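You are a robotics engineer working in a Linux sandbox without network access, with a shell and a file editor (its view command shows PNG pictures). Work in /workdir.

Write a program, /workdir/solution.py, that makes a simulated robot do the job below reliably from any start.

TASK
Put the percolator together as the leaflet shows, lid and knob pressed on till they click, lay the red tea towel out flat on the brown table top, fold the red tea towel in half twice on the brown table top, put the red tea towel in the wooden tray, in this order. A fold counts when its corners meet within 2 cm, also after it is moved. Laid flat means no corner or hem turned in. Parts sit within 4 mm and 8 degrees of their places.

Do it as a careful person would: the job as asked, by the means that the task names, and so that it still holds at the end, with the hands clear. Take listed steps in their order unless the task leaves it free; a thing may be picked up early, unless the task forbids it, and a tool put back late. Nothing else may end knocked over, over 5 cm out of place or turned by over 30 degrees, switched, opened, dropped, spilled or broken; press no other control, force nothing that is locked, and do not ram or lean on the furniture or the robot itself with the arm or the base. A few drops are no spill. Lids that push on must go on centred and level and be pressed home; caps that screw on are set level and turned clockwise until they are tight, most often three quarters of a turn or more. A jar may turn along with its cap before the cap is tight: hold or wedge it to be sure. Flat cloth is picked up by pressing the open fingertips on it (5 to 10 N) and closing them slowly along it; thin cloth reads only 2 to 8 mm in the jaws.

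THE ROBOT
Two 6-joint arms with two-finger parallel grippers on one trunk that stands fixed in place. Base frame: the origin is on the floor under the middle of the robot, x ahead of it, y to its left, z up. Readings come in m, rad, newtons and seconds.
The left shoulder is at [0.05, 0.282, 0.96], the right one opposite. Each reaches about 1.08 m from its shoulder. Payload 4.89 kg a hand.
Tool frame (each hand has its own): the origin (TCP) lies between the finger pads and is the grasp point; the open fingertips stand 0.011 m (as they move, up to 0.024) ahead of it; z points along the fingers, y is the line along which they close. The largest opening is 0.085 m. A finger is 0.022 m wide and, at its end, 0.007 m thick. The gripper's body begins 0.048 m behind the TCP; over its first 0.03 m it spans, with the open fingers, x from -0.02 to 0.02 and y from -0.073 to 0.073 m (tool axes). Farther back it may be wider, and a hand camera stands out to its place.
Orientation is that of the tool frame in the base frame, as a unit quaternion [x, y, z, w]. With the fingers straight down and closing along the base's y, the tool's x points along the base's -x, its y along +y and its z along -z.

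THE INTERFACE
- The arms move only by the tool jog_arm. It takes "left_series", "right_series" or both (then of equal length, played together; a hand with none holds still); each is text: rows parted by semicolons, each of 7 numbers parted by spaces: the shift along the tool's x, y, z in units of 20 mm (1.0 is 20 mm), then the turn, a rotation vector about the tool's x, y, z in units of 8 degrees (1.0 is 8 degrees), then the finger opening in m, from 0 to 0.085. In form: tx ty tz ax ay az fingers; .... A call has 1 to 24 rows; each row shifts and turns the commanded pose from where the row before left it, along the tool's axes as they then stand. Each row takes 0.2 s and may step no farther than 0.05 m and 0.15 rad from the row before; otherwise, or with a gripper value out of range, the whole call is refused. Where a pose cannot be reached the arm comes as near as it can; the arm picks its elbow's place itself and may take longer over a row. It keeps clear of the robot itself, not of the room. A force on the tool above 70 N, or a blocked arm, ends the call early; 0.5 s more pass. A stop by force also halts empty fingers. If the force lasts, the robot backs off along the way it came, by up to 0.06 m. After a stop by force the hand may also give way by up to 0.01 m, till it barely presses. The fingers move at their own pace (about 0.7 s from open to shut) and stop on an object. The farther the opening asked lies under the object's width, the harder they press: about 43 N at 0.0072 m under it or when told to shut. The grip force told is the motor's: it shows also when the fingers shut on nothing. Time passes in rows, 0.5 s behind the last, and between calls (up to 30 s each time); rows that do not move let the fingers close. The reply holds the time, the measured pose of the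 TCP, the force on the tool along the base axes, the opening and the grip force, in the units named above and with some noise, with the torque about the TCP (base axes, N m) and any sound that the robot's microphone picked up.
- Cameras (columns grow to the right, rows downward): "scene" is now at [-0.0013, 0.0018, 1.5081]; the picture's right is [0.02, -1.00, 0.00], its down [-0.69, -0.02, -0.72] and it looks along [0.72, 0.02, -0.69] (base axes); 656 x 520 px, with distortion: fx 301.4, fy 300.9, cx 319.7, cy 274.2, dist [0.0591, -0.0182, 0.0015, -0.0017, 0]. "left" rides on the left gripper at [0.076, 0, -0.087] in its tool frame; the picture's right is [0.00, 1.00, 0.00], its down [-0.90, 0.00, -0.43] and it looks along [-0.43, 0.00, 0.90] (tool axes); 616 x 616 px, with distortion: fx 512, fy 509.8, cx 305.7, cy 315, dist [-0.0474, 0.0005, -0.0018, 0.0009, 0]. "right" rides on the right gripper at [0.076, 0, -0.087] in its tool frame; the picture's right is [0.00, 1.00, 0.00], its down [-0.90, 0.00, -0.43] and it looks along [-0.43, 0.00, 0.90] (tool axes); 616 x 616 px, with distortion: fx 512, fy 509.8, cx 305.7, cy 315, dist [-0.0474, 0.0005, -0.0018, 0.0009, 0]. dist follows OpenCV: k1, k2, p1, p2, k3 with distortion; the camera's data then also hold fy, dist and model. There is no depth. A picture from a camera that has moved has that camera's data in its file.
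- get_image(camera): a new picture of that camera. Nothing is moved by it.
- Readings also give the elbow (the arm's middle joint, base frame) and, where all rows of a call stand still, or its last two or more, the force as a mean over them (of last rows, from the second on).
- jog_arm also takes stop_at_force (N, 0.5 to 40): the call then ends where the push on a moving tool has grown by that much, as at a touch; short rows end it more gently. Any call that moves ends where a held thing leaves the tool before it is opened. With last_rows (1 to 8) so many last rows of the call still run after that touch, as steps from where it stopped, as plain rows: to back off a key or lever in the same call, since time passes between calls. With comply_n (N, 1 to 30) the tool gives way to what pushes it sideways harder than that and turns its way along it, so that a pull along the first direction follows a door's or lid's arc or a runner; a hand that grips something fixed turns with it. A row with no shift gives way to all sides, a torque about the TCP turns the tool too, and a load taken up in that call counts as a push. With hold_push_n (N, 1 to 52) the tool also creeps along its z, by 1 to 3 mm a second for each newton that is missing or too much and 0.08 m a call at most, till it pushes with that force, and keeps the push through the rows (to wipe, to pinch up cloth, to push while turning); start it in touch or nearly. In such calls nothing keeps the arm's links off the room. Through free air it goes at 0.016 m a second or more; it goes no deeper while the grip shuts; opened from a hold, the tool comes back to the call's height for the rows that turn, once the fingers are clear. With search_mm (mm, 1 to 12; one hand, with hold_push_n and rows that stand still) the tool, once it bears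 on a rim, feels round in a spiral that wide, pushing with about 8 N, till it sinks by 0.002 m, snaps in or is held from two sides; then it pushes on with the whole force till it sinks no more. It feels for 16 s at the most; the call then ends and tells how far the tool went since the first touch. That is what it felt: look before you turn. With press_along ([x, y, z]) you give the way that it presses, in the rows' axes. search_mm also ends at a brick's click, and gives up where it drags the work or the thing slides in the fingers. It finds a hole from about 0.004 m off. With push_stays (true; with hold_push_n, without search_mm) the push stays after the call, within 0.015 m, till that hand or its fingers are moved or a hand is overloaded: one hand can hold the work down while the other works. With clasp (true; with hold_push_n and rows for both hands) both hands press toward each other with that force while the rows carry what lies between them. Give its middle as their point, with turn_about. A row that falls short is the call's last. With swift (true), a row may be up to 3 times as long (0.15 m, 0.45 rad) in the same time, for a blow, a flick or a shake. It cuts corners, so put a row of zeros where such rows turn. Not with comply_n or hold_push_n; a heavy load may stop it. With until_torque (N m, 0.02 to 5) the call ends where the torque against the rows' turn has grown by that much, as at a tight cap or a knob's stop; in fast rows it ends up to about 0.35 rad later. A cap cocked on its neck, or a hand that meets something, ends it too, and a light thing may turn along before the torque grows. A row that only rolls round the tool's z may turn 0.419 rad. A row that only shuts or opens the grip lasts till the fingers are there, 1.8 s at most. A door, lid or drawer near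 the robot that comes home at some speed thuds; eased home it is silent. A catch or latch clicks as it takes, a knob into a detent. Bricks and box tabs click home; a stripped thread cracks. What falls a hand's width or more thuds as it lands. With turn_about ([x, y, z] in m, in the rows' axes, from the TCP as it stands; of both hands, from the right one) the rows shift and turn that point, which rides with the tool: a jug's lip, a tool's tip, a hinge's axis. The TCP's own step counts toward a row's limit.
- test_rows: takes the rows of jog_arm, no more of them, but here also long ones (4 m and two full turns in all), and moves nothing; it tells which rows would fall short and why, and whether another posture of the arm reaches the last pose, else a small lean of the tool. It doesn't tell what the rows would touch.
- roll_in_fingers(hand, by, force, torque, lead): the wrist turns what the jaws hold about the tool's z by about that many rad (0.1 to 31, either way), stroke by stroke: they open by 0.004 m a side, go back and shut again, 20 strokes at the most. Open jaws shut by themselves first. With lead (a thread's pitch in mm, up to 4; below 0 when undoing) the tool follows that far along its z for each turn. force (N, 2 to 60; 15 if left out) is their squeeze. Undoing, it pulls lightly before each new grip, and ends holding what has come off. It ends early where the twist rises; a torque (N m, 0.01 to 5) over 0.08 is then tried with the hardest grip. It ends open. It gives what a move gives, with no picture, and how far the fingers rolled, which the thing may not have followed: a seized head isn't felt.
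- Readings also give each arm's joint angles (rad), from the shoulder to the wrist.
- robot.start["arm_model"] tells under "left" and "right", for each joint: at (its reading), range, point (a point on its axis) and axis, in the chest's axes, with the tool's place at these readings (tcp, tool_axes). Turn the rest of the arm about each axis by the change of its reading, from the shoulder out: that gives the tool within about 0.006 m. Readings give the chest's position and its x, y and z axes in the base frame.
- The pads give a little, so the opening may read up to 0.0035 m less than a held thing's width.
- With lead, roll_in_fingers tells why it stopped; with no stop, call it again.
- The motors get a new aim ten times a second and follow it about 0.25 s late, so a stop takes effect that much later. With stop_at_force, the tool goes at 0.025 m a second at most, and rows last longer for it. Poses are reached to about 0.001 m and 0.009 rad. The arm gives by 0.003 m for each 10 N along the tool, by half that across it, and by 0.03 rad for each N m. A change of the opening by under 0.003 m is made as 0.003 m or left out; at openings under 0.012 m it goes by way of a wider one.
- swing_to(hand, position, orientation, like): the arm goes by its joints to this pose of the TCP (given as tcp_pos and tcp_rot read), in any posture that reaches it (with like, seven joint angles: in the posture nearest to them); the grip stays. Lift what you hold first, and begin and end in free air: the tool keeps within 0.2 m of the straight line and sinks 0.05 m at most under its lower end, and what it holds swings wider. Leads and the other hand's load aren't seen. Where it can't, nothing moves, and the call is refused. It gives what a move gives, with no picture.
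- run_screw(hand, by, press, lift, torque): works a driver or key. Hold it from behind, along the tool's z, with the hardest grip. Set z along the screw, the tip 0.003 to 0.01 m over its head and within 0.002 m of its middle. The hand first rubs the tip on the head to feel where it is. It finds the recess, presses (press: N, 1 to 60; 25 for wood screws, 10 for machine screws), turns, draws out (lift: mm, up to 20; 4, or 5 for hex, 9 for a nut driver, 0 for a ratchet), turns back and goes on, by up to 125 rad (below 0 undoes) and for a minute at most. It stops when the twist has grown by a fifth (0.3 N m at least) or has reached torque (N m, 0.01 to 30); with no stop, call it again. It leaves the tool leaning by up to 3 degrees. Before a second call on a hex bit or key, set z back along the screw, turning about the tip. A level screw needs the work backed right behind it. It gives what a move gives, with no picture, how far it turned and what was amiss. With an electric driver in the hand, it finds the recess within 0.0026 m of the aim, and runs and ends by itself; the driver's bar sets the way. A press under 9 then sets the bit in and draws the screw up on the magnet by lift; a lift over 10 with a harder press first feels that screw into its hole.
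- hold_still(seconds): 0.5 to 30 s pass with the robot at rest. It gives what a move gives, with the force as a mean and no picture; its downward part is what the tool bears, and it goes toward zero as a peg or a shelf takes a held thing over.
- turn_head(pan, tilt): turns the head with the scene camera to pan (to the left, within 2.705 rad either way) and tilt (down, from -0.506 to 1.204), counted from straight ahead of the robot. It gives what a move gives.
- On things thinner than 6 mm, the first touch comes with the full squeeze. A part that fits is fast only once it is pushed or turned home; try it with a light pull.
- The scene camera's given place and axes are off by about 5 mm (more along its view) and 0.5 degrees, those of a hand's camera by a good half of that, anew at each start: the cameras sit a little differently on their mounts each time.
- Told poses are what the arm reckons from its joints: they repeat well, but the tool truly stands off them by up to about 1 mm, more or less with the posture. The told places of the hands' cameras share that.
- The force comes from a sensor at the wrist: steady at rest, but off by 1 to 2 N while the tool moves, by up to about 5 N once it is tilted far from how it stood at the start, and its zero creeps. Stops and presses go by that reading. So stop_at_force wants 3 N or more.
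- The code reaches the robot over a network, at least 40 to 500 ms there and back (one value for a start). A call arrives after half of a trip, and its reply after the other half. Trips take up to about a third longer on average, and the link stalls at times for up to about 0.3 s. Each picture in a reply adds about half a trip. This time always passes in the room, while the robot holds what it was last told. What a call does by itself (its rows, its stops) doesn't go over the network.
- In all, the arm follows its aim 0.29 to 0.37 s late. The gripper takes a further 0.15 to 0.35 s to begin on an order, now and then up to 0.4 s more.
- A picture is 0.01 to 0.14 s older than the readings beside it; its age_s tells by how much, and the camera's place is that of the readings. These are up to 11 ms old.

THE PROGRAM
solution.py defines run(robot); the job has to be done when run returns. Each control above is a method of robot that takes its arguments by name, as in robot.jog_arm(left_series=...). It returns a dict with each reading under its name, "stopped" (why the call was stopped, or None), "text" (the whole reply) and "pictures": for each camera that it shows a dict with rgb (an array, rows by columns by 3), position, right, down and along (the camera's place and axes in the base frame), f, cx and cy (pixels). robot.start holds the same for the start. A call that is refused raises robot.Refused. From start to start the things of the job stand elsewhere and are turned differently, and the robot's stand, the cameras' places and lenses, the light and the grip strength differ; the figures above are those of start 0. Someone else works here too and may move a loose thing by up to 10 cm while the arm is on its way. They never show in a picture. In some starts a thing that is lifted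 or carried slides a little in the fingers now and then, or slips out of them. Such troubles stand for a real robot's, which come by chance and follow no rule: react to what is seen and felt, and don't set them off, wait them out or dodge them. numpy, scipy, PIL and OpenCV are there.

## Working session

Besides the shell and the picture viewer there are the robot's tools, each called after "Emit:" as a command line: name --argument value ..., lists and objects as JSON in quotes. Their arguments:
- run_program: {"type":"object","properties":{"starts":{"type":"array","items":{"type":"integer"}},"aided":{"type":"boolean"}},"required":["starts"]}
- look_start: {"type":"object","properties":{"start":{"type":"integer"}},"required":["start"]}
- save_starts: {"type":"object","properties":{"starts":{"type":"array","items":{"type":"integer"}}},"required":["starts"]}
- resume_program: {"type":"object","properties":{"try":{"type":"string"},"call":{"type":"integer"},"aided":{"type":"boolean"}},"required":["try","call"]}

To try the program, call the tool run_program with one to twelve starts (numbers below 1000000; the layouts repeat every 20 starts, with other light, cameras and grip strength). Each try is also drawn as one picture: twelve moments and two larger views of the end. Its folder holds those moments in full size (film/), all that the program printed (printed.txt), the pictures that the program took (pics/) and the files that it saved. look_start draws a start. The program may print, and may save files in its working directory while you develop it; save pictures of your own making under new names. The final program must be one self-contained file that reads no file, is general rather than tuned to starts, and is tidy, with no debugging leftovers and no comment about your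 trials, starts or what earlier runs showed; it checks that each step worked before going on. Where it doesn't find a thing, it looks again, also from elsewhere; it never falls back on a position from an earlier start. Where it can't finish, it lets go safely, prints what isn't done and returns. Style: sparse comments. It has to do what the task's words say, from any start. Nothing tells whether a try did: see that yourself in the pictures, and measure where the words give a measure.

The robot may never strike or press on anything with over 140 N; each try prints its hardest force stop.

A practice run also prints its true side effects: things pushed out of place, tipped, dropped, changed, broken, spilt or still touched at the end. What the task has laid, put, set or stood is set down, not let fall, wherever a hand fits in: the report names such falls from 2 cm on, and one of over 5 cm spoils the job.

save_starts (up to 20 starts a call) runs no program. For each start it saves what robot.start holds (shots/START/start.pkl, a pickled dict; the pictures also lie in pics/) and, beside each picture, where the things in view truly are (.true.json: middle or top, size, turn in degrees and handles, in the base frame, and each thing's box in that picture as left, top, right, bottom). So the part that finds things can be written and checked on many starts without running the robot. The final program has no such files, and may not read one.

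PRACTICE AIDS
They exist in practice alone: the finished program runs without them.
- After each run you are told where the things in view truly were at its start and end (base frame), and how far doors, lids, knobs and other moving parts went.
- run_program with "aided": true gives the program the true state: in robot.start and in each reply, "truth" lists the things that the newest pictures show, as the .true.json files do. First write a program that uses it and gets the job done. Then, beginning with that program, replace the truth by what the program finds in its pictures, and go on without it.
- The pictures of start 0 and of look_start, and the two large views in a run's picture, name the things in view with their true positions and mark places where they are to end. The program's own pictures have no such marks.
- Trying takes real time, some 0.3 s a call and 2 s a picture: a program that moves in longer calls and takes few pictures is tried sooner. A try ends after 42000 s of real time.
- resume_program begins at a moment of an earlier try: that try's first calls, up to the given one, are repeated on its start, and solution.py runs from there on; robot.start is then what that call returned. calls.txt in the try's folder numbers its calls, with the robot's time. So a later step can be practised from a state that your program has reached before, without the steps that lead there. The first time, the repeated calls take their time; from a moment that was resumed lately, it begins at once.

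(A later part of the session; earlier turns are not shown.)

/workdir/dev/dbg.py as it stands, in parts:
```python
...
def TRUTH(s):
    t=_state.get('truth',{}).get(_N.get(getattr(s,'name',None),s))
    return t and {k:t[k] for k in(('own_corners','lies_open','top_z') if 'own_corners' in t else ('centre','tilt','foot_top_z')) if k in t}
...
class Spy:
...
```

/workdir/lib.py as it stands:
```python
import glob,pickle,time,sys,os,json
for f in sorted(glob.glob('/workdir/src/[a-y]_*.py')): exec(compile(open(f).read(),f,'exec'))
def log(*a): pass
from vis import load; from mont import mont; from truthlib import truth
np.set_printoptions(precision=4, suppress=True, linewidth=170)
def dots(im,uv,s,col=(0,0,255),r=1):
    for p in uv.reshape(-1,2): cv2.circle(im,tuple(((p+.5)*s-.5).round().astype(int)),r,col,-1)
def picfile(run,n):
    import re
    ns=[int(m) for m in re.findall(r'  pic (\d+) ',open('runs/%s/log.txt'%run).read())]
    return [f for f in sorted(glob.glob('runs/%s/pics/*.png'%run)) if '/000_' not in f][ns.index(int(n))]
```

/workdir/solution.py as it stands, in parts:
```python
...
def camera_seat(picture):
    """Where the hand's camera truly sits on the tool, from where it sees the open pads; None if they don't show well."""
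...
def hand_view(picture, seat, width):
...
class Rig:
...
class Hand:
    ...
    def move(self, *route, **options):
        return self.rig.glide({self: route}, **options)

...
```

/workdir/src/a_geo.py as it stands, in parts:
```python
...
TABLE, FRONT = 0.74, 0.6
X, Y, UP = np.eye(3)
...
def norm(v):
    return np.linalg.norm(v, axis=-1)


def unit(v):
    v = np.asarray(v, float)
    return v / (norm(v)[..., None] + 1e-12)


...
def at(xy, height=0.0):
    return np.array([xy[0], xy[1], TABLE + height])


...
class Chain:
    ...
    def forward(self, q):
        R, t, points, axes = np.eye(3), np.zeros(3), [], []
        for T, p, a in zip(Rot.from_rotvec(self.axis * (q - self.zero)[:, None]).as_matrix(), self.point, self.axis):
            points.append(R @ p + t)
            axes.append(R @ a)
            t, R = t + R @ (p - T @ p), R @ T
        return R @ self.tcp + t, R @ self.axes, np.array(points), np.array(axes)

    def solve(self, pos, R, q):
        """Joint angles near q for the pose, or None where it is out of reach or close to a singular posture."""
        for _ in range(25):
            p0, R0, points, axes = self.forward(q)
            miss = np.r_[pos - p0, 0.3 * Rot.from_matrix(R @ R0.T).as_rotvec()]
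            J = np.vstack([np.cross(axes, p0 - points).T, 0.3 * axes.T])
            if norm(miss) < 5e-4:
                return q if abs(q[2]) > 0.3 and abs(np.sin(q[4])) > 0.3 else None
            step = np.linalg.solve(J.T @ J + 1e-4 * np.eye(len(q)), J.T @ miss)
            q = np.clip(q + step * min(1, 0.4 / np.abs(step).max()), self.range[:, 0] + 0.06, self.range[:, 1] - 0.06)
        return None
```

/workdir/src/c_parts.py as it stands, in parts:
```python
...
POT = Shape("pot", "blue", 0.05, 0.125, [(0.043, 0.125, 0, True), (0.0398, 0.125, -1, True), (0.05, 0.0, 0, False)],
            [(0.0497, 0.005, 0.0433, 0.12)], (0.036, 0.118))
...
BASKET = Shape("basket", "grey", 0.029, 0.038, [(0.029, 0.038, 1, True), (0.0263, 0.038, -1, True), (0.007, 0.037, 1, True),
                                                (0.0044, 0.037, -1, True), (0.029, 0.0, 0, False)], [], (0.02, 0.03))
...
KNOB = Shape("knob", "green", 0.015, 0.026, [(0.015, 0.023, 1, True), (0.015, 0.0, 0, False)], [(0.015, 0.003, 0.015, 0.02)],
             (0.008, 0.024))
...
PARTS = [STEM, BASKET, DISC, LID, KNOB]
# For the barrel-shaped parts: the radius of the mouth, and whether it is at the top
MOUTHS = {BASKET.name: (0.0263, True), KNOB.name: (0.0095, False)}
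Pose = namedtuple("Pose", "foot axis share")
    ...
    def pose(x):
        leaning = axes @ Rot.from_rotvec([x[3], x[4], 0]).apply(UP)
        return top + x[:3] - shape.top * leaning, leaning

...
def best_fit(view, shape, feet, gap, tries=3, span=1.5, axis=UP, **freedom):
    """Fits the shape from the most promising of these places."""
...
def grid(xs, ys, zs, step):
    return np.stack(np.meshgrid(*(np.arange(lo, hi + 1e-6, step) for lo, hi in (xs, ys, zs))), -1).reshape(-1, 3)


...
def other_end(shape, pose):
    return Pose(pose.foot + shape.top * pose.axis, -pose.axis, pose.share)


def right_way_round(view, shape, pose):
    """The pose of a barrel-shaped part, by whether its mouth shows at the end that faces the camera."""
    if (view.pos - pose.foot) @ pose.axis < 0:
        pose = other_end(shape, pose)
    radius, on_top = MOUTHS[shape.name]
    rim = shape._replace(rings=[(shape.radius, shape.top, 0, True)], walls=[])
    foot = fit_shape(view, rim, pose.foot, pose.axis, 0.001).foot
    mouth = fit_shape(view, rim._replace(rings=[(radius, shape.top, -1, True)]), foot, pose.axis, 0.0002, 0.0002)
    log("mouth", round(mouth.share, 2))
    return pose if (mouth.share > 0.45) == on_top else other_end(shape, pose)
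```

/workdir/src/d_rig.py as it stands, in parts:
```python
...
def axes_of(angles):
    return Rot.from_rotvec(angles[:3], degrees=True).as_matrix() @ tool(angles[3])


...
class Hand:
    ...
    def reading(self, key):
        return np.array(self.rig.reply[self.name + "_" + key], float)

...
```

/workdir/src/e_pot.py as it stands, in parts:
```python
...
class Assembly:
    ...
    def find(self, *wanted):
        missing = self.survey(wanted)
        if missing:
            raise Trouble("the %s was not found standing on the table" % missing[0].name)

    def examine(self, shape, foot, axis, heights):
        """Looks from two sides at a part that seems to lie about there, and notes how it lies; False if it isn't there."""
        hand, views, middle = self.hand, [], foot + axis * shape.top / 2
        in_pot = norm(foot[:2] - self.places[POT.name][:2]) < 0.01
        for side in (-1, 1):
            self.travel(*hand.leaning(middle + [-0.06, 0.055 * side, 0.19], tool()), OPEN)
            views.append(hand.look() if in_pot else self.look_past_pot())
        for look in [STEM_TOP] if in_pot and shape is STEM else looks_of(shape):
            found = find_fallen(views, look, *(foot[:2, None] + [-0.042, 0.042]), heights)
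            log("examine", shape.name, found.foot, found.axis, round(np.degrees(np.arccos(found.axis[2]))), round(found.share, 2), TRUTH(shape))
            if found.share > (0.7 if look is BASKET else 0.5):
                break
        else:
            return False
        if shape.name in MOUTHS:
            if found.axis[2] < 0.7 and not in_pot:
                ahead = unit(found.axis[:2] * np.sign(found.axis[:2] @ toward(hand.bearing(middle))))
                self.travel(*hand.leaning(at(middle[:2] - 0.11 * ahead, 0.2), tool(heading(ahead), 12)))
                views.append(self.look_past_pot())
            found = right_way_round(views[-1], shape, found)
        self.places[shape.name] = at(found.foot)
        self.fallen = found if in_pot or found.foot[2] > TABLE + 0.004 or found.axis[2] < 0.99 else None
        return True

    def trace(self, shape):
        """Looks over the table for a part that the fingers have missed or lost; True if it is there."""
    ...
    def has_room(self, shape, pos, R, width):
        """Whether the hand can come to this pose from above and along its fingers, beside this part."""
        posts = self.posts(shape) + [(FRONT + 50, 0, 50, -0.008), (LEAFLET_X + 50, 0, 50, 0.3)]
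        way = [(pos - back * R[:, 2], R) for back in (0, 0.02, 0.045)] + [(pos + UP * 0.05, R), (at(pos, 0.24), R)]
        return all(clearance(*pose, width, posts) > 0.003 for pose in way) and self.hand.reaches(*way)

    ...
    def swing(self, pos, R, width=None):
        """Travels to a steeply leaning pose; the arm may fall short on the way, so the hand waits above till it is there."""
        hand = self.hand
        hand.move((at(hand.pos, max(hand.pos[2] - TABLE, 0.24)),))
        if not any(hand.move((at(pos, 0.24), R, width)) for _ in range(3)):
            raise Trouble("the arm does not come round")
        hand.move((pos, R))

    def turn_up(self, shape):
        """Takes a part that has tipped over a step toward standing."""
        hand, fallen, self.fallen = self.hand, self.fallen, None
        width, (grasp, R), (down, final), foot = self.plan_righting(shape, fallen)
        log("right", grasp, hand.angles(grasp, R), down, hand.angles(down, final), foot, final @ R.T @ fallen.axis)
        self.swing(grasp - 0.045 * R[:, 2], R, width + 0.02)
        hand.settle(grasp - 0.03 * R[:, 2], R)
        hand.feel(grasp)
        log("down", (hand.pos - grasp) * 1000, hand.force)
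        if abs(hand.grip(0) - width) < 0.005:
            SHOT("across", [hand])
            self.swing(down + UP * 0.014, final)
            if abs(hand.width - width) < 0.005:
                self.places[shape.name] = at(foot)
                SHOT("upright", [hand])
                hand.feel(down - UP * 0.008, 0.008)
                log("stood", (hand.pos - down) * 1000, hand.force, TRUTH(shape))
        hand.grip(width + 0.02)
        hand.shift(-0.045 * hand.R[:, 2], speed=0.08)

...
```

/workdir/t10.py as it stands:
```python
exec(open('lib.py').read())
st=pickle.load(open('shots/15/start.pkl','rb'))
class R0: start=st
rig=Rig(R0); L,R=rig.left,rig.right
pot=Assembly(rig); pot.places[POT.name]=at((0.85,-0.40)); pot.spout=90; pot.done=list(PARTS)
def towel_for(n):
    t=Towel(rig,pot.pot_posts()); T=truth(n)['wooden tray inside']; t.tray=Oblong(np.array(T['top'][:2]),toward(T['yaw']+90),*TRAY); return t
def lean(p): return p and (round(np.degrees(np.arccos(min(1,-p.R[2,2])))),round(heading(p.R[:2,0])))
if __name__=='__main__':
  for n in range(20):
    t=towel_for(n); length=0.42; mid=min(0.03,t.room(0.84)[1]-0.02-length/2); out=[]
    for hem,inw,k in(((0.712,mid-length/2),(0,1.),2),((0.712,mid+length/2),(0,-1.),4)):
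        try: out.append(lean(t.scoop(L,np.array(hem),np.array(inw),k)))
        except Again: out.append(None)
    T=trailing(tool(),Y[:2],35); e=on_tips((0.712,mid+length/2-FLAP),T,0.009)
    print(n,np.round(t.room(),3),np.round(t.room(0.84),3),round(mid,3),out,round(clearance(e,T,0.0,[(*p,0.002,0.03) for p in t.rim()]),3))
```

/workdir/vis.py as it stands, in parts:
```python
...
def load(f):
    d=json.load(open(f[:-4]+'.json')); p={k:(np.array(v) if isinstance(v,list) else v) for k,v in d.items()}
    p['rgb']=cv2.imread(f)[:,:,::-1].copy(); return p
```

View /workdir/v/a.png

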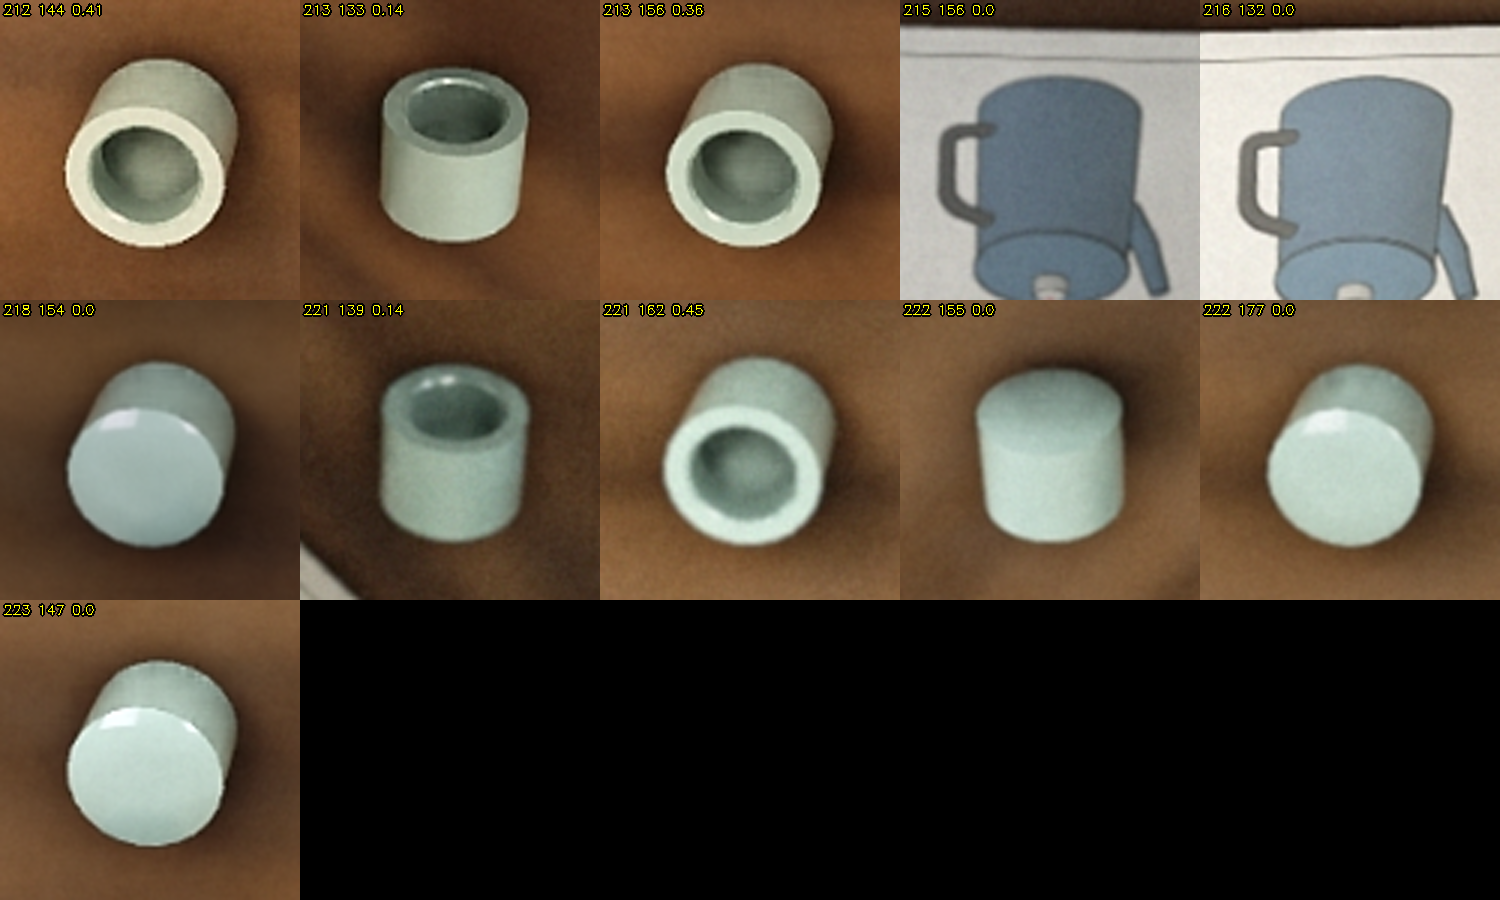

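```bash
cd /workdir && sed -n '1,3p;14,17p' runs/045_start213/calls.txt | cut -c1-400; cat > t44.py <<'E'
exec(open('t10.py').read().split("if __name__")[0])
print(R.chain.range, R.chain.used, R.chain.point, R.chain.axis, R.chain.tcp)
q0=R.reading("joint angles")[R.chain.used]
for pos,ang in (((0.6549,-0.42,0.7624),(0,-66,0,0)),((0.6844,-0.4146,0.98),(-21.6,57.6,0,19.7)),((0.85,-0.3,0.79),(70,0,0,-90)),((0.85,-0.3,0.79),(-70,0,0,90)),((0.85,-0.3,0.79),(0,-70,0,0)),((0.85,-0.3,0.76),(60,0,0,-90)),((0.85,-0.3,0.76),(-60,0,0,90)),((0.85,-0.3,0.76),(0,-60,0,0))):
    q=R.chain.solve(np.array(pos),axes_of(np.array(ang,float)),q0)
    print(pos,ang,None if q is None else (q.round(2),(R.chain.forward(q)[2][2:]-[0,0,TABLE]).round(3).tolist()))
E
python3 t44.py
```

```text
1 2.9 s jog_arm
2 3.0 s get_image
3 6.3 s jog_arm
14 25.1 s jog_arm
15 26.9 s jog_arm
16 28.4 s jog_arm
17 31.0 s hold_still
[[-2.9671  2.9671]
 [-1.6581  1.9548]
 [ 0.0349  2.8623]
 [-1.1519  4.7648]
 [-2.9671  2.9671]
 [-3.0543  3.0543]] [0, 1, 3, 4, 5, 6] [[ 0.0603 -0.4199  0.96  ]
 [ 0.0609 -0.2819  0.96  ]
 [ 0.1094 -0.4131  1.3822]
 [ 0.4955 -0.4147  1.3143]
 [ 0.496  -0.2877  1.3143]
 [ 0.5961 -0.288   1.2144]] [[ 0.      0.      1.    ]
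 [ 0.004   1.      0.    ]
 [ 0.004   1.      0.    ]
 [-0.004  -1.      0.    ]
 [-1.      0.004  -0.0011]
 [ 0.0011  0.0001 -1.    ]] [ 0.5963 -0.288   1.0724]
(0.6549, -0.42, 0.7624) (0, -66, 0, 0) (array([-0.37,  1.09,  2.23,  4.45,  1.24, -0.16]), [[0.415, -0.549, 0.416], [0.348, -0.523, 0.031], [0.394, -0.405, 0.031], [0.525, -0.42, 0.08]])
(0.6844, -0.4146, 0.98) (-21.6, 57.6, 0, 19.7) (array([-0.07,  1.07,  0.45,  0.49,  1.94, -0.2 ]), [[0.433, -0.438, 0.423], [0.824, -0.463, 0.441], [0.832, -0.337, 0.441], [0.801, -0.371, 0.308]])
(0.85, -0.3, 0.79) (70, 0, 0, -90) (array([-0.3 ,  1.11,  1.04,  1.46,  0.46,  0.83]), [[0.425, -0.527, 0.41], [0.738, -0.625, 0.196], [0.776, -0.504, 0.196], [0.85, -0.433, 0.099]])
(0.85, -0.3, 0.79) (-70, 0, 0, 90) (array([ 0.26,  1.29,  0.68,  1.35,  2.71, -0.91]), [[0.453, -0.309, 0.339], [0.803, -0.216, 0.19], [0.771, -0.093, 0.19], [0.85, -0.167, 0.099]])
(0.85, -0.3, 0.79) (0, -70, 0, 0) (array([-0.03,  1.12,  1.65,  3.99,  1.55, -0.01]), [[0.443, -0.423, 0.404], [0.585, -0.426, 0.039], [0.588, -0.299, 0.039], [0.717, -0.3, 0.099]])
(0.85, -0.3, 0.76) (60, 0, 0, -90) (array([-0.28,  1.09,  1.11,  1.75,  0.59,  1.04]), [[0.424, -0.518, 0.416], [0.728, -0.606, 0.184], [0.763, -0.485, 0.184], [0.85, -0.423, 0.091]])
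(0.85, -0.3, 0.76) (-60, 0, 0, 90) (array([ 0.24,  1.25,  0.79,  1.65,  2.57, -1.12]), [[0.45, -0.318, 0.356], [0.79, -0.236, 0.179], [0.76, -0.112, 0.179], [0.85, -0.177, 0.091]])
(0.85, -0.3, 0.76) (0, -60, 0, 0) (array([-0.02,  1.09,  1.66,  3.8 ,  1.55, -0.01]), [[0.437, -0.422, 0.417], [0.587, -0.426, 0.054], [0.59, -0.299, 0.054], [0.727, -0.3, 0.091]])
```

```bash
cd /workdir && python3 - <<'E'
def rep(a,b):
    global s
    assert s.count(a)==1,(s.count(a),a)
    s=s.replace(a,b)
p='src/a_geo.py'; s=open(p).read()
rep('''or None where it is out of reach or close to a singular posture."""''','''or None where it is out of reach, close to a singular posture or the wrist meets the table."""''')
rep('''                return q if abs(q[2]) > 0.3 and abs(np.sin(q[4])) > 0.3 else None
''','''                room = norm(np.maximum([(FRONT - x, z - TABLE) for x, _, z in points[3:5]], 0)).min()
                return q if abs(q[2]) > 0.3 and abs(np.sin(q[4])) > 0.3 and room > 0.095 else None
''')
open(p,'w').write(s)
p='src/c_parts.py'; s=open(p).read()
rep("KNOB.name: (0.0095, False)","KNOB.name: (0.0104, False)")
rep("mouth.share > 0.45","mouth.share > 0.35")
open(p,'w').write(s)
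p='src/e_pot.py'; s=open(p).read()
rep("(0.7 if look is BASKET else 0.5)","(0.7 if look is BASKET else 0.56)")
rep("[(pos + UP * 0.05, R), (at(pos, 0.24), R)]","[(pos + UP * 0.05, R), (at(pos - 0.06 * R[:, 2], 0.25), R)]")
rep('''        self.swing(grasp - 0.045 * R[:, 2], R, width + 0.02)
''','''        self.rig.left.move((at((0.55, 0.5), 0.38),))
        self.swing(grasp - 0.045 * R[:, 2], R, width + 0.02)
''')
open(p,'w').write(s)
E
python3 - <<'E'
from lib import *
import re
def log(*a): print('   ',*a,end='')
import lib; lib.log=log
for s in range(212,224):
    run='045_start%d'%s; n=None; last=None
    seat=camera_seat(load('runs/%s/pics/000_right.png'%run))
    for l in open('runs/%s/log.txt'%run):
        m=re.search(r'  pic (\d+)',l)
        if m: n=m.group(1)
        m=re.search(r'examine (knob|basket) \[(.*?)\] \[(.*?)\].*tilt.: (\d+)',l)
        if m: last=(m.group(1),np.array(m.group(2).split(),float),np.array(m.group(3).split(),float),m.group(4))
        if 'mouth' in l and last[0]=='knob':
            v=hand_view(load(picfile(run,n)),seat,0.085); print(s,n,last[3],right_way_round(v,KNOB,Pose(last[1],unit(last[2]),1)).axis)
E
cat > dev/inv.py <<'E'

# dev only: turn a part over, then let the program right it
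def run(robot):
    rig = Rig(Spy(robot)); a = Assembly(rig)
    try:
        a.find(POT, *PARTS)
        pick = int(abs(rig.right.pos[0] * 1e4) + abs(rig.right.pos[1] * 1e7)) % 4
        shape = (BASKET, KNOB)[pick % 2]
        a.trace(shape)
        a.fallen = Pose(a.places[shape.name] + UP * shape.top, unit([0.01, 0, -1]), 1); a.turn_up(shape); rig.right.move((at(rig.right.pos, 0.22),))
        a.trace(shape); log('LAID', TRUTH(shape), a.fallen)
        a.fallen = other_end(shape, a.fallen); a.turn_up(shape); rig.right.move((at(rig.right.pos, 0.22),))
        for _ in range(5):
            a.trace(shape); log('NOW', TRUTH(shape), a.fallen)
            if not a.fallen or a.fallen.axis[2] > 0.8: break
            a.turn_up(shape); rig.right.move((at(rig.right.pos, 0.22),))
        print('Done.', TRUTH(shape))
    except Cap: print('CAP')
    except Trouble as why:
        print('Stopped', repr(why)); log('STOP', repr(why))
E
cat src/[a-z]_*.py dev/dbg.py dev/inv.py > solution.py; echo "CAP=330" >> solution.py; python3 -c "import ast;ast.parse(open('solution.py').read())"; for a in "basket 179" "knob 179" ; do (timeout 500 python3 t41.py $a 0 1 2 3 4 5 6 7 8 9 > "v/r_$a.txt" 2>&1 &) ; done; sleep 30; tail -n 12 v/r_*179.txt | cut -c1-250
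```

```text
    mouth 0.96212 144 180 [ 0.0413  0.0064 -0.9991]
    mouth 0.0213 133 90 [-0.6365 -0.7615 -0.1222]
    mouth 0.74213 156 180 [ 0.0401  0.0364 -0.9985]
    mouth 0.0215 156 180 [-0.4119 -0.2374  0.8798]
    mouth 0.0216 132 90 [-0.4603  0.1945  0.8662]
    mouth 0.0218 154 0 [-0.0397 -0.0067  0.9992]
    mouth 0.17221 139 90 [-0.5608 -0.8278 -0.0177]
    mouth 0.61221 162 180 [ 0.061   0.0088 -0.9981]
    mouth 0.0222 155 90 [-0.5583  0.8259 -0.0788]
    mouth 0.0222 177 0 [-0.0363 -0.0014  0.9993]
    mouth 0.0223 147 0 [-0.037   0.0207  0.9991]
==> v/r_basket 179.txt <==
['basket', '179'] 30 0 [ 0 30]

==> v/r_knob 179.txt <==
['knob', '179'] 30 0 [ 0 30]
```

```bash
cd /workdir && python3 - <<'E'
p='src/c_parts.py'; s=open(p).read()
i=s.index("    rim = shape._replace(rings=[(shape.radius")
s=s[:i]+'''    feet = pose.foot + grid((-0.004, 0.004), (-0.004, 0.004), (-0.004, 0.004), 0.001)
    mouth = best_fit(view, shape._replace(rings=[(radius, shape.top, -1, True)], walls=[]), feet, 0.002, axis=pose.axis, shift=0.001, tilt=0.08)
    log("mouth", round(mouth.share, 2))
    return pose if (mouth.share > 0.55) == on_top else other_end(shape, pose)
'''
open(p,'w').write(s)
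E
python3 - <<'E'
from lib import *
import re
def log(*a): print('   ',*a,end=' ')
import lib; lib.log=log
for s in range(212,224):
    run='045_start%d'%s; n=None; last=None
    seat=camera_seat(load('runs/%s/pics/000_right.png'%run))
    for l in open('runs/%s/log.txt'%run):
        m=re.search(r'  pic (\d+)',l)
        if m: n=m.group(1)
        m=re.search(r'examine (knob|basket) \[(.*?)\] \[(.*?)\].*tilt.: (\d+)',l)
        if m: last=(m.group(1),np.array(m.group(2).split(),float),np.array(m.group(3).split(),float),m.group(4))
        if 'mouth' in l:
            v=hand_view(load(picfile(run,n)),seat,0.085); print(s,n,last[0],last[3],right_way_round(v,KNOB if last[0]=='knob' else BASKET,Pose(last[1],unit(last[2]),1)).axis)
run='044_start204'; seat=camera_seat(load('runs/%s/pics/000_right.png'%run))
for n in (65,67,77,79): print(right_way_round(hand_view(load(picfile(run,n)),seat,0.085),BASKET,Pose(np.array([0.8738,-0.261,0.7694]),unit([-0.9553,-0.2953,0.0112]),1)).axis)
E
```

```text
    mouth 0.75 212 78 basket 0 [ 0.0029 -0.0082  1.    ]
    mouth 1.0 212 144 knob 180 [ 0.0413  0.0064 -0.9991]
    mouth 0.75 213 59 basket 0 [-0.0154 -0.0075  0.9999]
    mouth 0.78 213 68 basket 0 [-0.0074  0.0061  1.    ]
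    mouth 1.0 213 133 knob 90 [0.6365 0.7615 0.1222]
    mouth 1.0 213 156 knob 180 [ 0.0401  0.0364 -0.9985]
    mouth 0.82 215 85 basket 0 [ 0.0036 -0.0049  1.    ]
    mouth 0.35 215 156 knob 180 [-0.4119 -0.2374  0.8798]
    mouth 0.78 216 61 basket 0 [-0.0038  0.0073  1.    ]
    mouth 0.26 216 132 knob 90 [-0.4603  0.1945  0.8662]
    mouth 0.8 217 106 basket 0 [-0.002  -0.0098  0.9999]
    mouth 0.82 218 83 basket 0 [ 0.0118 -0.0043  0.9999]
    mouth 0.0 218 154 knob 0 [-0.0397 -0.0067  0.9992]
    mouth 0.72 219 98 basket 0 [-0.0005  0.0046  1.    ]
    mouth 1.0 220 84 basket 0 [-0.0112 -0.0093  0.9999]
    mouth 0.65 221 77 basket 0 [ 0.0029 -0.0156  0.9999]
    mouth 0.87 221 139 knob 90 [0.5608 0.8278 0.0177]
    mouth 0.65 221 162 knob 180 [ 0.061   0.0088 -0.9981]
    mouth 0.75 222 67 basket 0 [-0.0035 -0.0022  1.    ]
    mouth 0.72 222 87 basket 0 [0.0003 0.0059 1.    ]
    mouth 0.39 222 155 knob 90 [-0.5583  0.8259 -0.0788]
    mouth 0.0 222 177 knob 0 [-0.0363 -0.0014  0.9993]
    mouth 0.85 223 84 basket 0 [-0.0178  0.0003  0.9998]
    mouth 0.0 223 147 knob 0 [-0.037   0.0207  0.9991]
    mouth 0.32 [ 0.9553  0.2953 -0.0112]
    mouth 0.35 [ 0.9553  0.2953 -0.0112]
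    mouth 0.35 [ 0.9553  0.2953 -0.0112]
    mouth 0.35 [ 0.9553  0.2953 -0.0112]
```

```bash
cd /workdir && sed -i 's/mouth.share > 0.55/mouth.share > 0.52/' src/c_parts.py && cat src/[a-z]_*.py dev/dbg.py dev/inv.py > solution.py; echo "CAP=300" >> solution.py; python3 -c "import ast;ast.parse(open('solution.py').read())"
```

```text
(no output)
```

Emit:
run_program --starts '[224,225,226,227,228,229,230,231]' --aided true

```text
start 224: the program ran to its end; ended at 301 s after 136 calls; force stops 0; side effects: perc basket is still touched; picture: runs/046_start224/film.png
truly, at the start (base frame, m): percolator pot middle [0.918, -0.2, 0.802], turned 0.0 degrees; pump stem middle [0.782, -0.187, 0.798], turned 70.0 degrees; grounds basket middle [0.681, -0.153, 0.759], turned -124.0 degrees; spreader disc middle [0.783, -0.071, 0.747], turned 100.0 degrees; percolator lid middle [0.924, -0.329, 0.754], turned -103.0 degrees; lid knob middle [0.689, -0.059, 0.753], turned 56.0 degrees; red tea towel middle [0.903, 0.127, 0.761], its own corners [[0.816, 0.131, 0.741], [0.91, 0.17, 0.743], [1.046, 0.158, 0.741], [0.904, 0.023, 0.742]], 24% lying open; brown table top top [0.91, 0.1, 0.74], turned -90.0 degrees; wooden tray inside top [0.914, 0.404, 0.744], turned -111.0 degrees
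truly, at the end (base frame, m): percolator pot middle [0.918, -0.2, 0.802], turned 0.0 degrees; pump stem middle [0.782, -0.187, 0.798], turned 70.0 degrees; grounds basket middle [0.666, -0.413, 0.759], turned 137.0 degrees; spreader disc middle [0.783, -0.071, 0.747], turned 100.0 degrees; percolator lid middle [0.924, -0.329, 0.754], turned -103.0 degrees; lid knob middle [0.689, -0.059, 0.753], turned 56.0 degrees; red tea towel middle [0.903, 0.127, 0.761], its own corners [[0.816, 0.131, 0.741], [0.91, 0.17, 0.743], [1.046, 0.158, 0.741], [0.904, 0.023, 0.742]], 24% lying open; brown table top top [0.91, 0.1, 0.74], turned -90.0 degrees; wooden tray inside top [0.914, 0.404, 0.744], turned -111.0 degrees
CAP

start 225: the program ran to its end; ended at 148 s after 64 calls; force stops 0; side effects: none; picture: runs/046_start225/film.png
truly, at the start (base frame, m): percolator pot middle [0.889, -0.167, 0.802], turned 92.0 degrees; pump stem middle [0.784, -0.289, 0.798], turned 32.0 degrees; grounds basket middle [0.84, -0.382, 0.759], turned 159.0 degrees; spreader disc middle [0.778, -0.124, 0.747], turned -76.0 degrees; percolator lid middle [0.657, -0.331, 0.754], turned -34.0 degrees; lid knob middle [0.963, -0.406, 0.753], turned -41.0 degrees; red tea towel middle [0.813, 0.149, 0.758], its own corners [[0.742, 0.189, 0.741], [0.839, 0.172, 0.741], [0.982, 0.119, 0.741], [0.779, 0.081, 0.741]], 25% lying open; wooden tray inside top [0.859, 0.425, 0.744], turned -59.0 degrees
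truly, at the end (base frame, m): 
Stopped Trouble('the arm does not come round')

start 226: the program ran to its end; ended at 167 s after 68 calls; force stops 0; side effects: none; picture: runs/046_start226/film.png
truly, at the start (base frame, m): percolator pot middle [0.79, -0.192, 0.802], turned 5.0 degrees; pump stem middle [0.778, -0.055, 0.798], turned -148.0 degrees; grounds basket middle [0.897, -0.382, 0.759], turned 63.0 degrees; spreader disc middle [0.669, -0.301, 0.747], turned -172.0 degrees; percolator lid middle [0.733, -0.409, 0.754], turned -102.0 degrees; lid knob middle [0.655, 0.018, 0.753], turned -44.0 degrees; red tea towel middle [0.869, 0.138, 0.758], its own corners [[0.775, 0.124, 0.745], [0.861, 0.192, 0.749], [1.008, 0.216, 0.741], [0.884, 0.088, 0.748]], 27% lying open; brown table top top [0.91, 0.1, 0.74], turned -90.0 degrees; wooden tray inside top [0.938, 0.494, 0.744], turned -115.0 degrees
truly, at the end (base frame, m): percolator pot middle [0.79, -0.192, 0.802], turned 5.0 degrees; pump stem middle [0.778, -0.055, 0.798], turned -148.0 degrees; grounds basket middle [0.671, -0.119, 0.759], turned 23.0 degrees; spreader disc middle [0.669, -0.301, 0.747], turned -172.0 degrees; percolator lid middle [0.733, -0.409, 0.754], turned -102.0 degrees; lid knob middle [0.655, 0.018, 0.753], turned -44.0 degrees; red tea towel middle [0.869, 0.138, 0.758], its own corners [[0.775, 0.124, 0.745], [0.861, 0.192, 0.749], [1.008, 0.216, 0.741], [0.884, 0.088, 0.748]], 27% lying open; brown table top top [0.91, 0.1, 0.74], turned -90.0 degrees; wooden tray inside top [0.938, 0.494, 0.744], turned -115.0 degrees
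Stopped Trouble('the arm does not come round')

start 227: the program ran to its end; ended at 303 s after 124 calls; force stops 0; side effects: none; picture: runs/046_start227/film.png
truly, at the start (base frame, m): percolator pot middle [0.893, -0.164, 0.802], turned 98.0 degrees; pump stem middle [0.794, -0.404, 0.798], turned -3.0 degrees; grounds basket middle [0.752, -0.066, 0.759], turned 169.0 degrees; spreader disc middle [0.877, -0.39, 0.747], turned 159.0 degrees; percolator lid middle [0.752, -0.27, 0.754], turned 13.0 degrees; lid knob middle [0.764, -0.153, 0.753], turned 72.0 degrees; red tea towel middle [0.856, 0.155, 0.757], its own corners [[0.768, 0.169, 0.741], [0.867, 0.187, 0.742], [1.019, 0.205, 0.741], [0.848, 0.041, 0.741]], 29% lying open; brown table top top [0.91, 0.1, 0.74], turned -90.0 degrees; wooden tray inside top [0.851, 0.428, 0.744], turned -120.0 degrees
truly, at the end (base frame, m): 
CAP

start 228: the program crashed; ended at 48 s after 29 calls; force stops 0; side effects: none; picture: runs/046_start228/film.png
truly, at the start (base frame, m): percolator pot middle [0.866, -0.246, 0.802], turned -1.0 degrees; pump stem middle [0.714, -0.256, 0.798], turned -77.0 degrees; grounds basket middle [0.877, -0.37, 0.759], turned -123.0 degrees; spreader disc middle [0.79, -0.059, 0.747], turned 1.0 degrees; percolator lid middle [0.699, -0.406, 0.754], turned 78.0 degrees; lid knob middle [0.887, -0.125, 0.753], turned -153.0 degrees; red tea towel middle [0.833, 0.127, 0.758], its own corners [[0.733, 0.104, 0.741], [0.827, 0.166, 0.742], [0.99, 0.211, 0.741], [0.86, 0.016, 0.741]], 31% lying open; wooden tray inside top [0.937, 0.469, 0.744], turned -72.0 degrees
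truly, at the end (base frame, m): percolator pot middle [0.866, -0.246, 0.802], turned -1.0 degrees; pump stem middle [0.714, -0.256, 0.798], turned -77.0 degrees; spreader disc middle [0.79, -0.059, 0.747], turned 1.0 degrees; lid knob middle [0.887, -0.125, 0.753], turned -153.0 degrees; red tea towel middle [0.833, 0.127, 0.758], its own corners [[0.733, 0.104, 0.741], [0.827, 0.166, 0.742], [0.99, 0.211, 0.741], [0.86, 0.016, 0.741]], 31% lying open; brown table top top [0.91, 0.1, 0.74], turned -90.0 degrees; wooden tray inside top [0.937, 0.469, 0.744], turned -72.0 degrees; leaflet middle [1.096, -0.299, 0.873], turned -83.0 degrees
Traceback (most recent call last):
  File "solution.py", line 1991, in run
    a.fallen = other_end(shape, a.fallen); a.turn_up(shape); rig.right.move((at(rig.right.pos, 0.22),))
               ~~~~~~~~~^^^^^^^^^^^^^^^^^
  File "solution.py", line 392, in other_end
    return Pose(pose.foot + shape.top * pose.axis, -pose.axis, pose.share)
                ^^^^^^^^^
AttributeError: 'NoneType' object has no attribute 'foot'

start 229: the program ran to its end; ended at 82 s after 42 calls; force stops 0; side effects: none; picture: runs/046_start229/film.png
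truly, at the start (base frame, m): percolator pot middle [0.875, -0.143, 0.802], turned 93.0 degrees; pump stem middle [0.672, -0.382, 0.798], turned 155.0 degrees; grounds basket middle [0.832, -0.284, 0.759], turned -178.0 degrees; spreader disc middle [0.722, -0.273, 0.747], turned -79.0 degrees; percolator lid middle [0.872, -0.426, 0.754], turned -130.0 degrees; lid knob middle [0.746, -0.072, 0.753], turned 176.0 degrees; red tea towel middle [0.894, 0.124, 0.76], its own corners [[0.819, 0.128, 0.741], [0.908, 0.166, 0.742], [1.039, 0.19, 0.741], [0.897, 0.03, 0.741]], 25% lying open; brown table top top [0.91, 0.1, 0.74], turned -90.0 degrees; wooden tray inside top [0.867, 0.333, 0.744], turned -89.0 degrees; wooden tray middle [0.867, 0.333, 0.755], turned -89.0 degrees
truly, at the end (base frame, m): percolator pot middle [0.875, -0.143, 0.802], turned 93.0 degrees; pump stem middle [0.672, -0.382, 0.798], turned 155.0 degrees; grounds basket middle [0.832, -0.284, 0.759], turned -178.0 degrees; spreader disc middle [0.722, -0.273, 0.747], turned -79.0 degrees; percolator lid middle [0.872, -0.426, 0.754], turned -130.0 degrees; lid knob middle [0.657, -0.154, 0.755], turned 91.0 degrees; red tea towel middle [0.894, 0.124, 0.76], its own corners [[0.819, 0.128, 0.741], [0.908, 0.166, 0.742], [1.039, 0.19, 0.741], [0.897, 0.03, 0.741]], 25% lying open; brown table top top [0.91, 0.1, 0.74], turned -90.0 degrees; wooden tray inside top [0.867, 0.333, 0.744], turned -89.0 degrees; leaflet middle [1.119, -0.299, 0.873], turned -88.0 degrees
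Stopped Trouble('the fallen knob is out of reach')

start 230: the program crashed; ended at 52 s after 27 calls; force stops 0; side effects: none; picture: runs/046_start230/film.png
truly, at the start (base frame, m): percolator pot middle [0.887, -0.207, 0.802], turned -3.0 degrees; pump stem middle [0.816, -0.076, 0.798], turned 41.0 degrees; grounds basket middle [0.921, -0.438, 0.759], turned 163.0 degrees; spreader disc middle [0.681, -0.078, 0.747], turned -161.0 degrees; percolator lid middle [0.679, -0.288, 0.754], turned -84.0 degrees; lid knob middle [0.66, -0.195, 0.753], turned -176.0 degrees; red tea towel middle [0.923, 0.129, 0.759], its own corners [[0.844, 0.139, 0.741], [0.94, 0.171, 0.741], [1.074, 0.174, 0.741], [0.934, -0.001, 0.741]], 27% lying open; brown table top top [0.91, 0.1, 0.74], turned -90.0 degrees; wooden tray inside top [0.936, 0.412, 0.744], turned -119.0 degrees
truly, at the end (base frame, m): percolator pot middle [0.887, -0.207, 0.802], turned -3.0 degrees; pump stem middle [0.816, -0.076, 0.798], turned 41.0 degrees; grounds basket middle [0.921, -0.438, 0.759], turned 163.0 degrees; spreader disc middle [0.681, -0.078, 0.747], turned -161.0 degrees; percolator lid middle [0.679, -0.288, 0.754], turned -84.0 degrees; lid knob middle [0.66, -0.195, 0.753], turned -176.0 degrees; red tea towel middle [0.923, 0.129, 0.759], its own corners [[0.844, 0.139, 0.741], [0.94, 0.171, 0.741], [1.074, 0.174, 0.741], [0.934, -0.001, 0.741]], 27% lying open; brown table top top [0.91, 0.1, 0.74], turned -90.0 degrees; wooden tray inside top [0.936, 0.412, 0.744], turned -119.0 degrees
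Traceback (most recent call last):
  File "solution.py", line 1991, in run
    a.fallen = other_end(shape, a.fallen); a.turn_up(shape); rig.right.move((at(rig.right.pos, 0.22),))
               ~~~~~~~~~^^^^^^^^^^^^^^^^^
  File "solution.py", line 392, in other_end
    return Pose(pose.foot + shape.top * pose.axis, -pose.axis, pose.share)
                ^^^^^^^^^
AttributeError: 'NoneType' object has no attribute 'foot'

start 231: the program ran to its end; ended at 274 s after 110 calls; force stops 0; side effects: none; picture: runs/046_start231/film.png
truly, at the start (base frame, m): percolator pot middle [0.921, -0.179, 0.802], turned -97.0 degrees; pump stem middle [0.909, -0.452, 0.798], turned 116.0 degrees; grounds basket middle [0.693, -0.081, 0.759], turned 110.0 degrees; spreader disc middle [0.773, -0.213, 0.747], turned 10.0 degrees; percolator lid middle [0.697, -0.339, 0.754], turned 51.0 degrees; lid knob middle [0.869, -0.349, 0.753], turned -65.0 degrees; red tea towel middle [0.848, 0.126, 0.759], its own corners [[0.757, 0.124, 0.742], [0.832, 0.183, 0.741], [0.994, 0.192, 0.741], [0.831, 0.051, 0.742]], 27% lying open; wooden tray inside top [0.825, 0.487, 0.744], turned -70.0 degrees; wooden tray middle [0.825, 0.487, 0.755], turned -70.0 degrees
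truly, at the end (base frame, m): percolator pot middle [0.921, -0.179, 0.802], turned -97.0 degrees; pump stem middle [0.909, -0.452, 0.798], turned 116.0 degrees; grounds basket middle [0.672, -0.149, 0.759], turned 150.0 degrees; spreader disc middle [0.773, -0.213, 0.747], turned 10.0 degrees; percolator lid middle [0.697, -0.339, 0.754], turned 51.0 degrees; lid knob middle [0.869, -0.349, 0.753], turned -65.0 degrees; red tea towel middle [0.848, 0.126, 0.759], its own corners [[0.757, 0.124, 0.742], [0.832, 0.183, 0.741], [0.994, 0.192, 0.741], [0.831, 0.051, 0.742]], 27% lying open; wooden tray inside top [0.825, 0.487, 0.744], turned -70.0 degrees
Done. {'centre': [0.672, -0.149, 0.759], 'tilt': 0, 'foot_top_z': [0.74, 0.778]}
```

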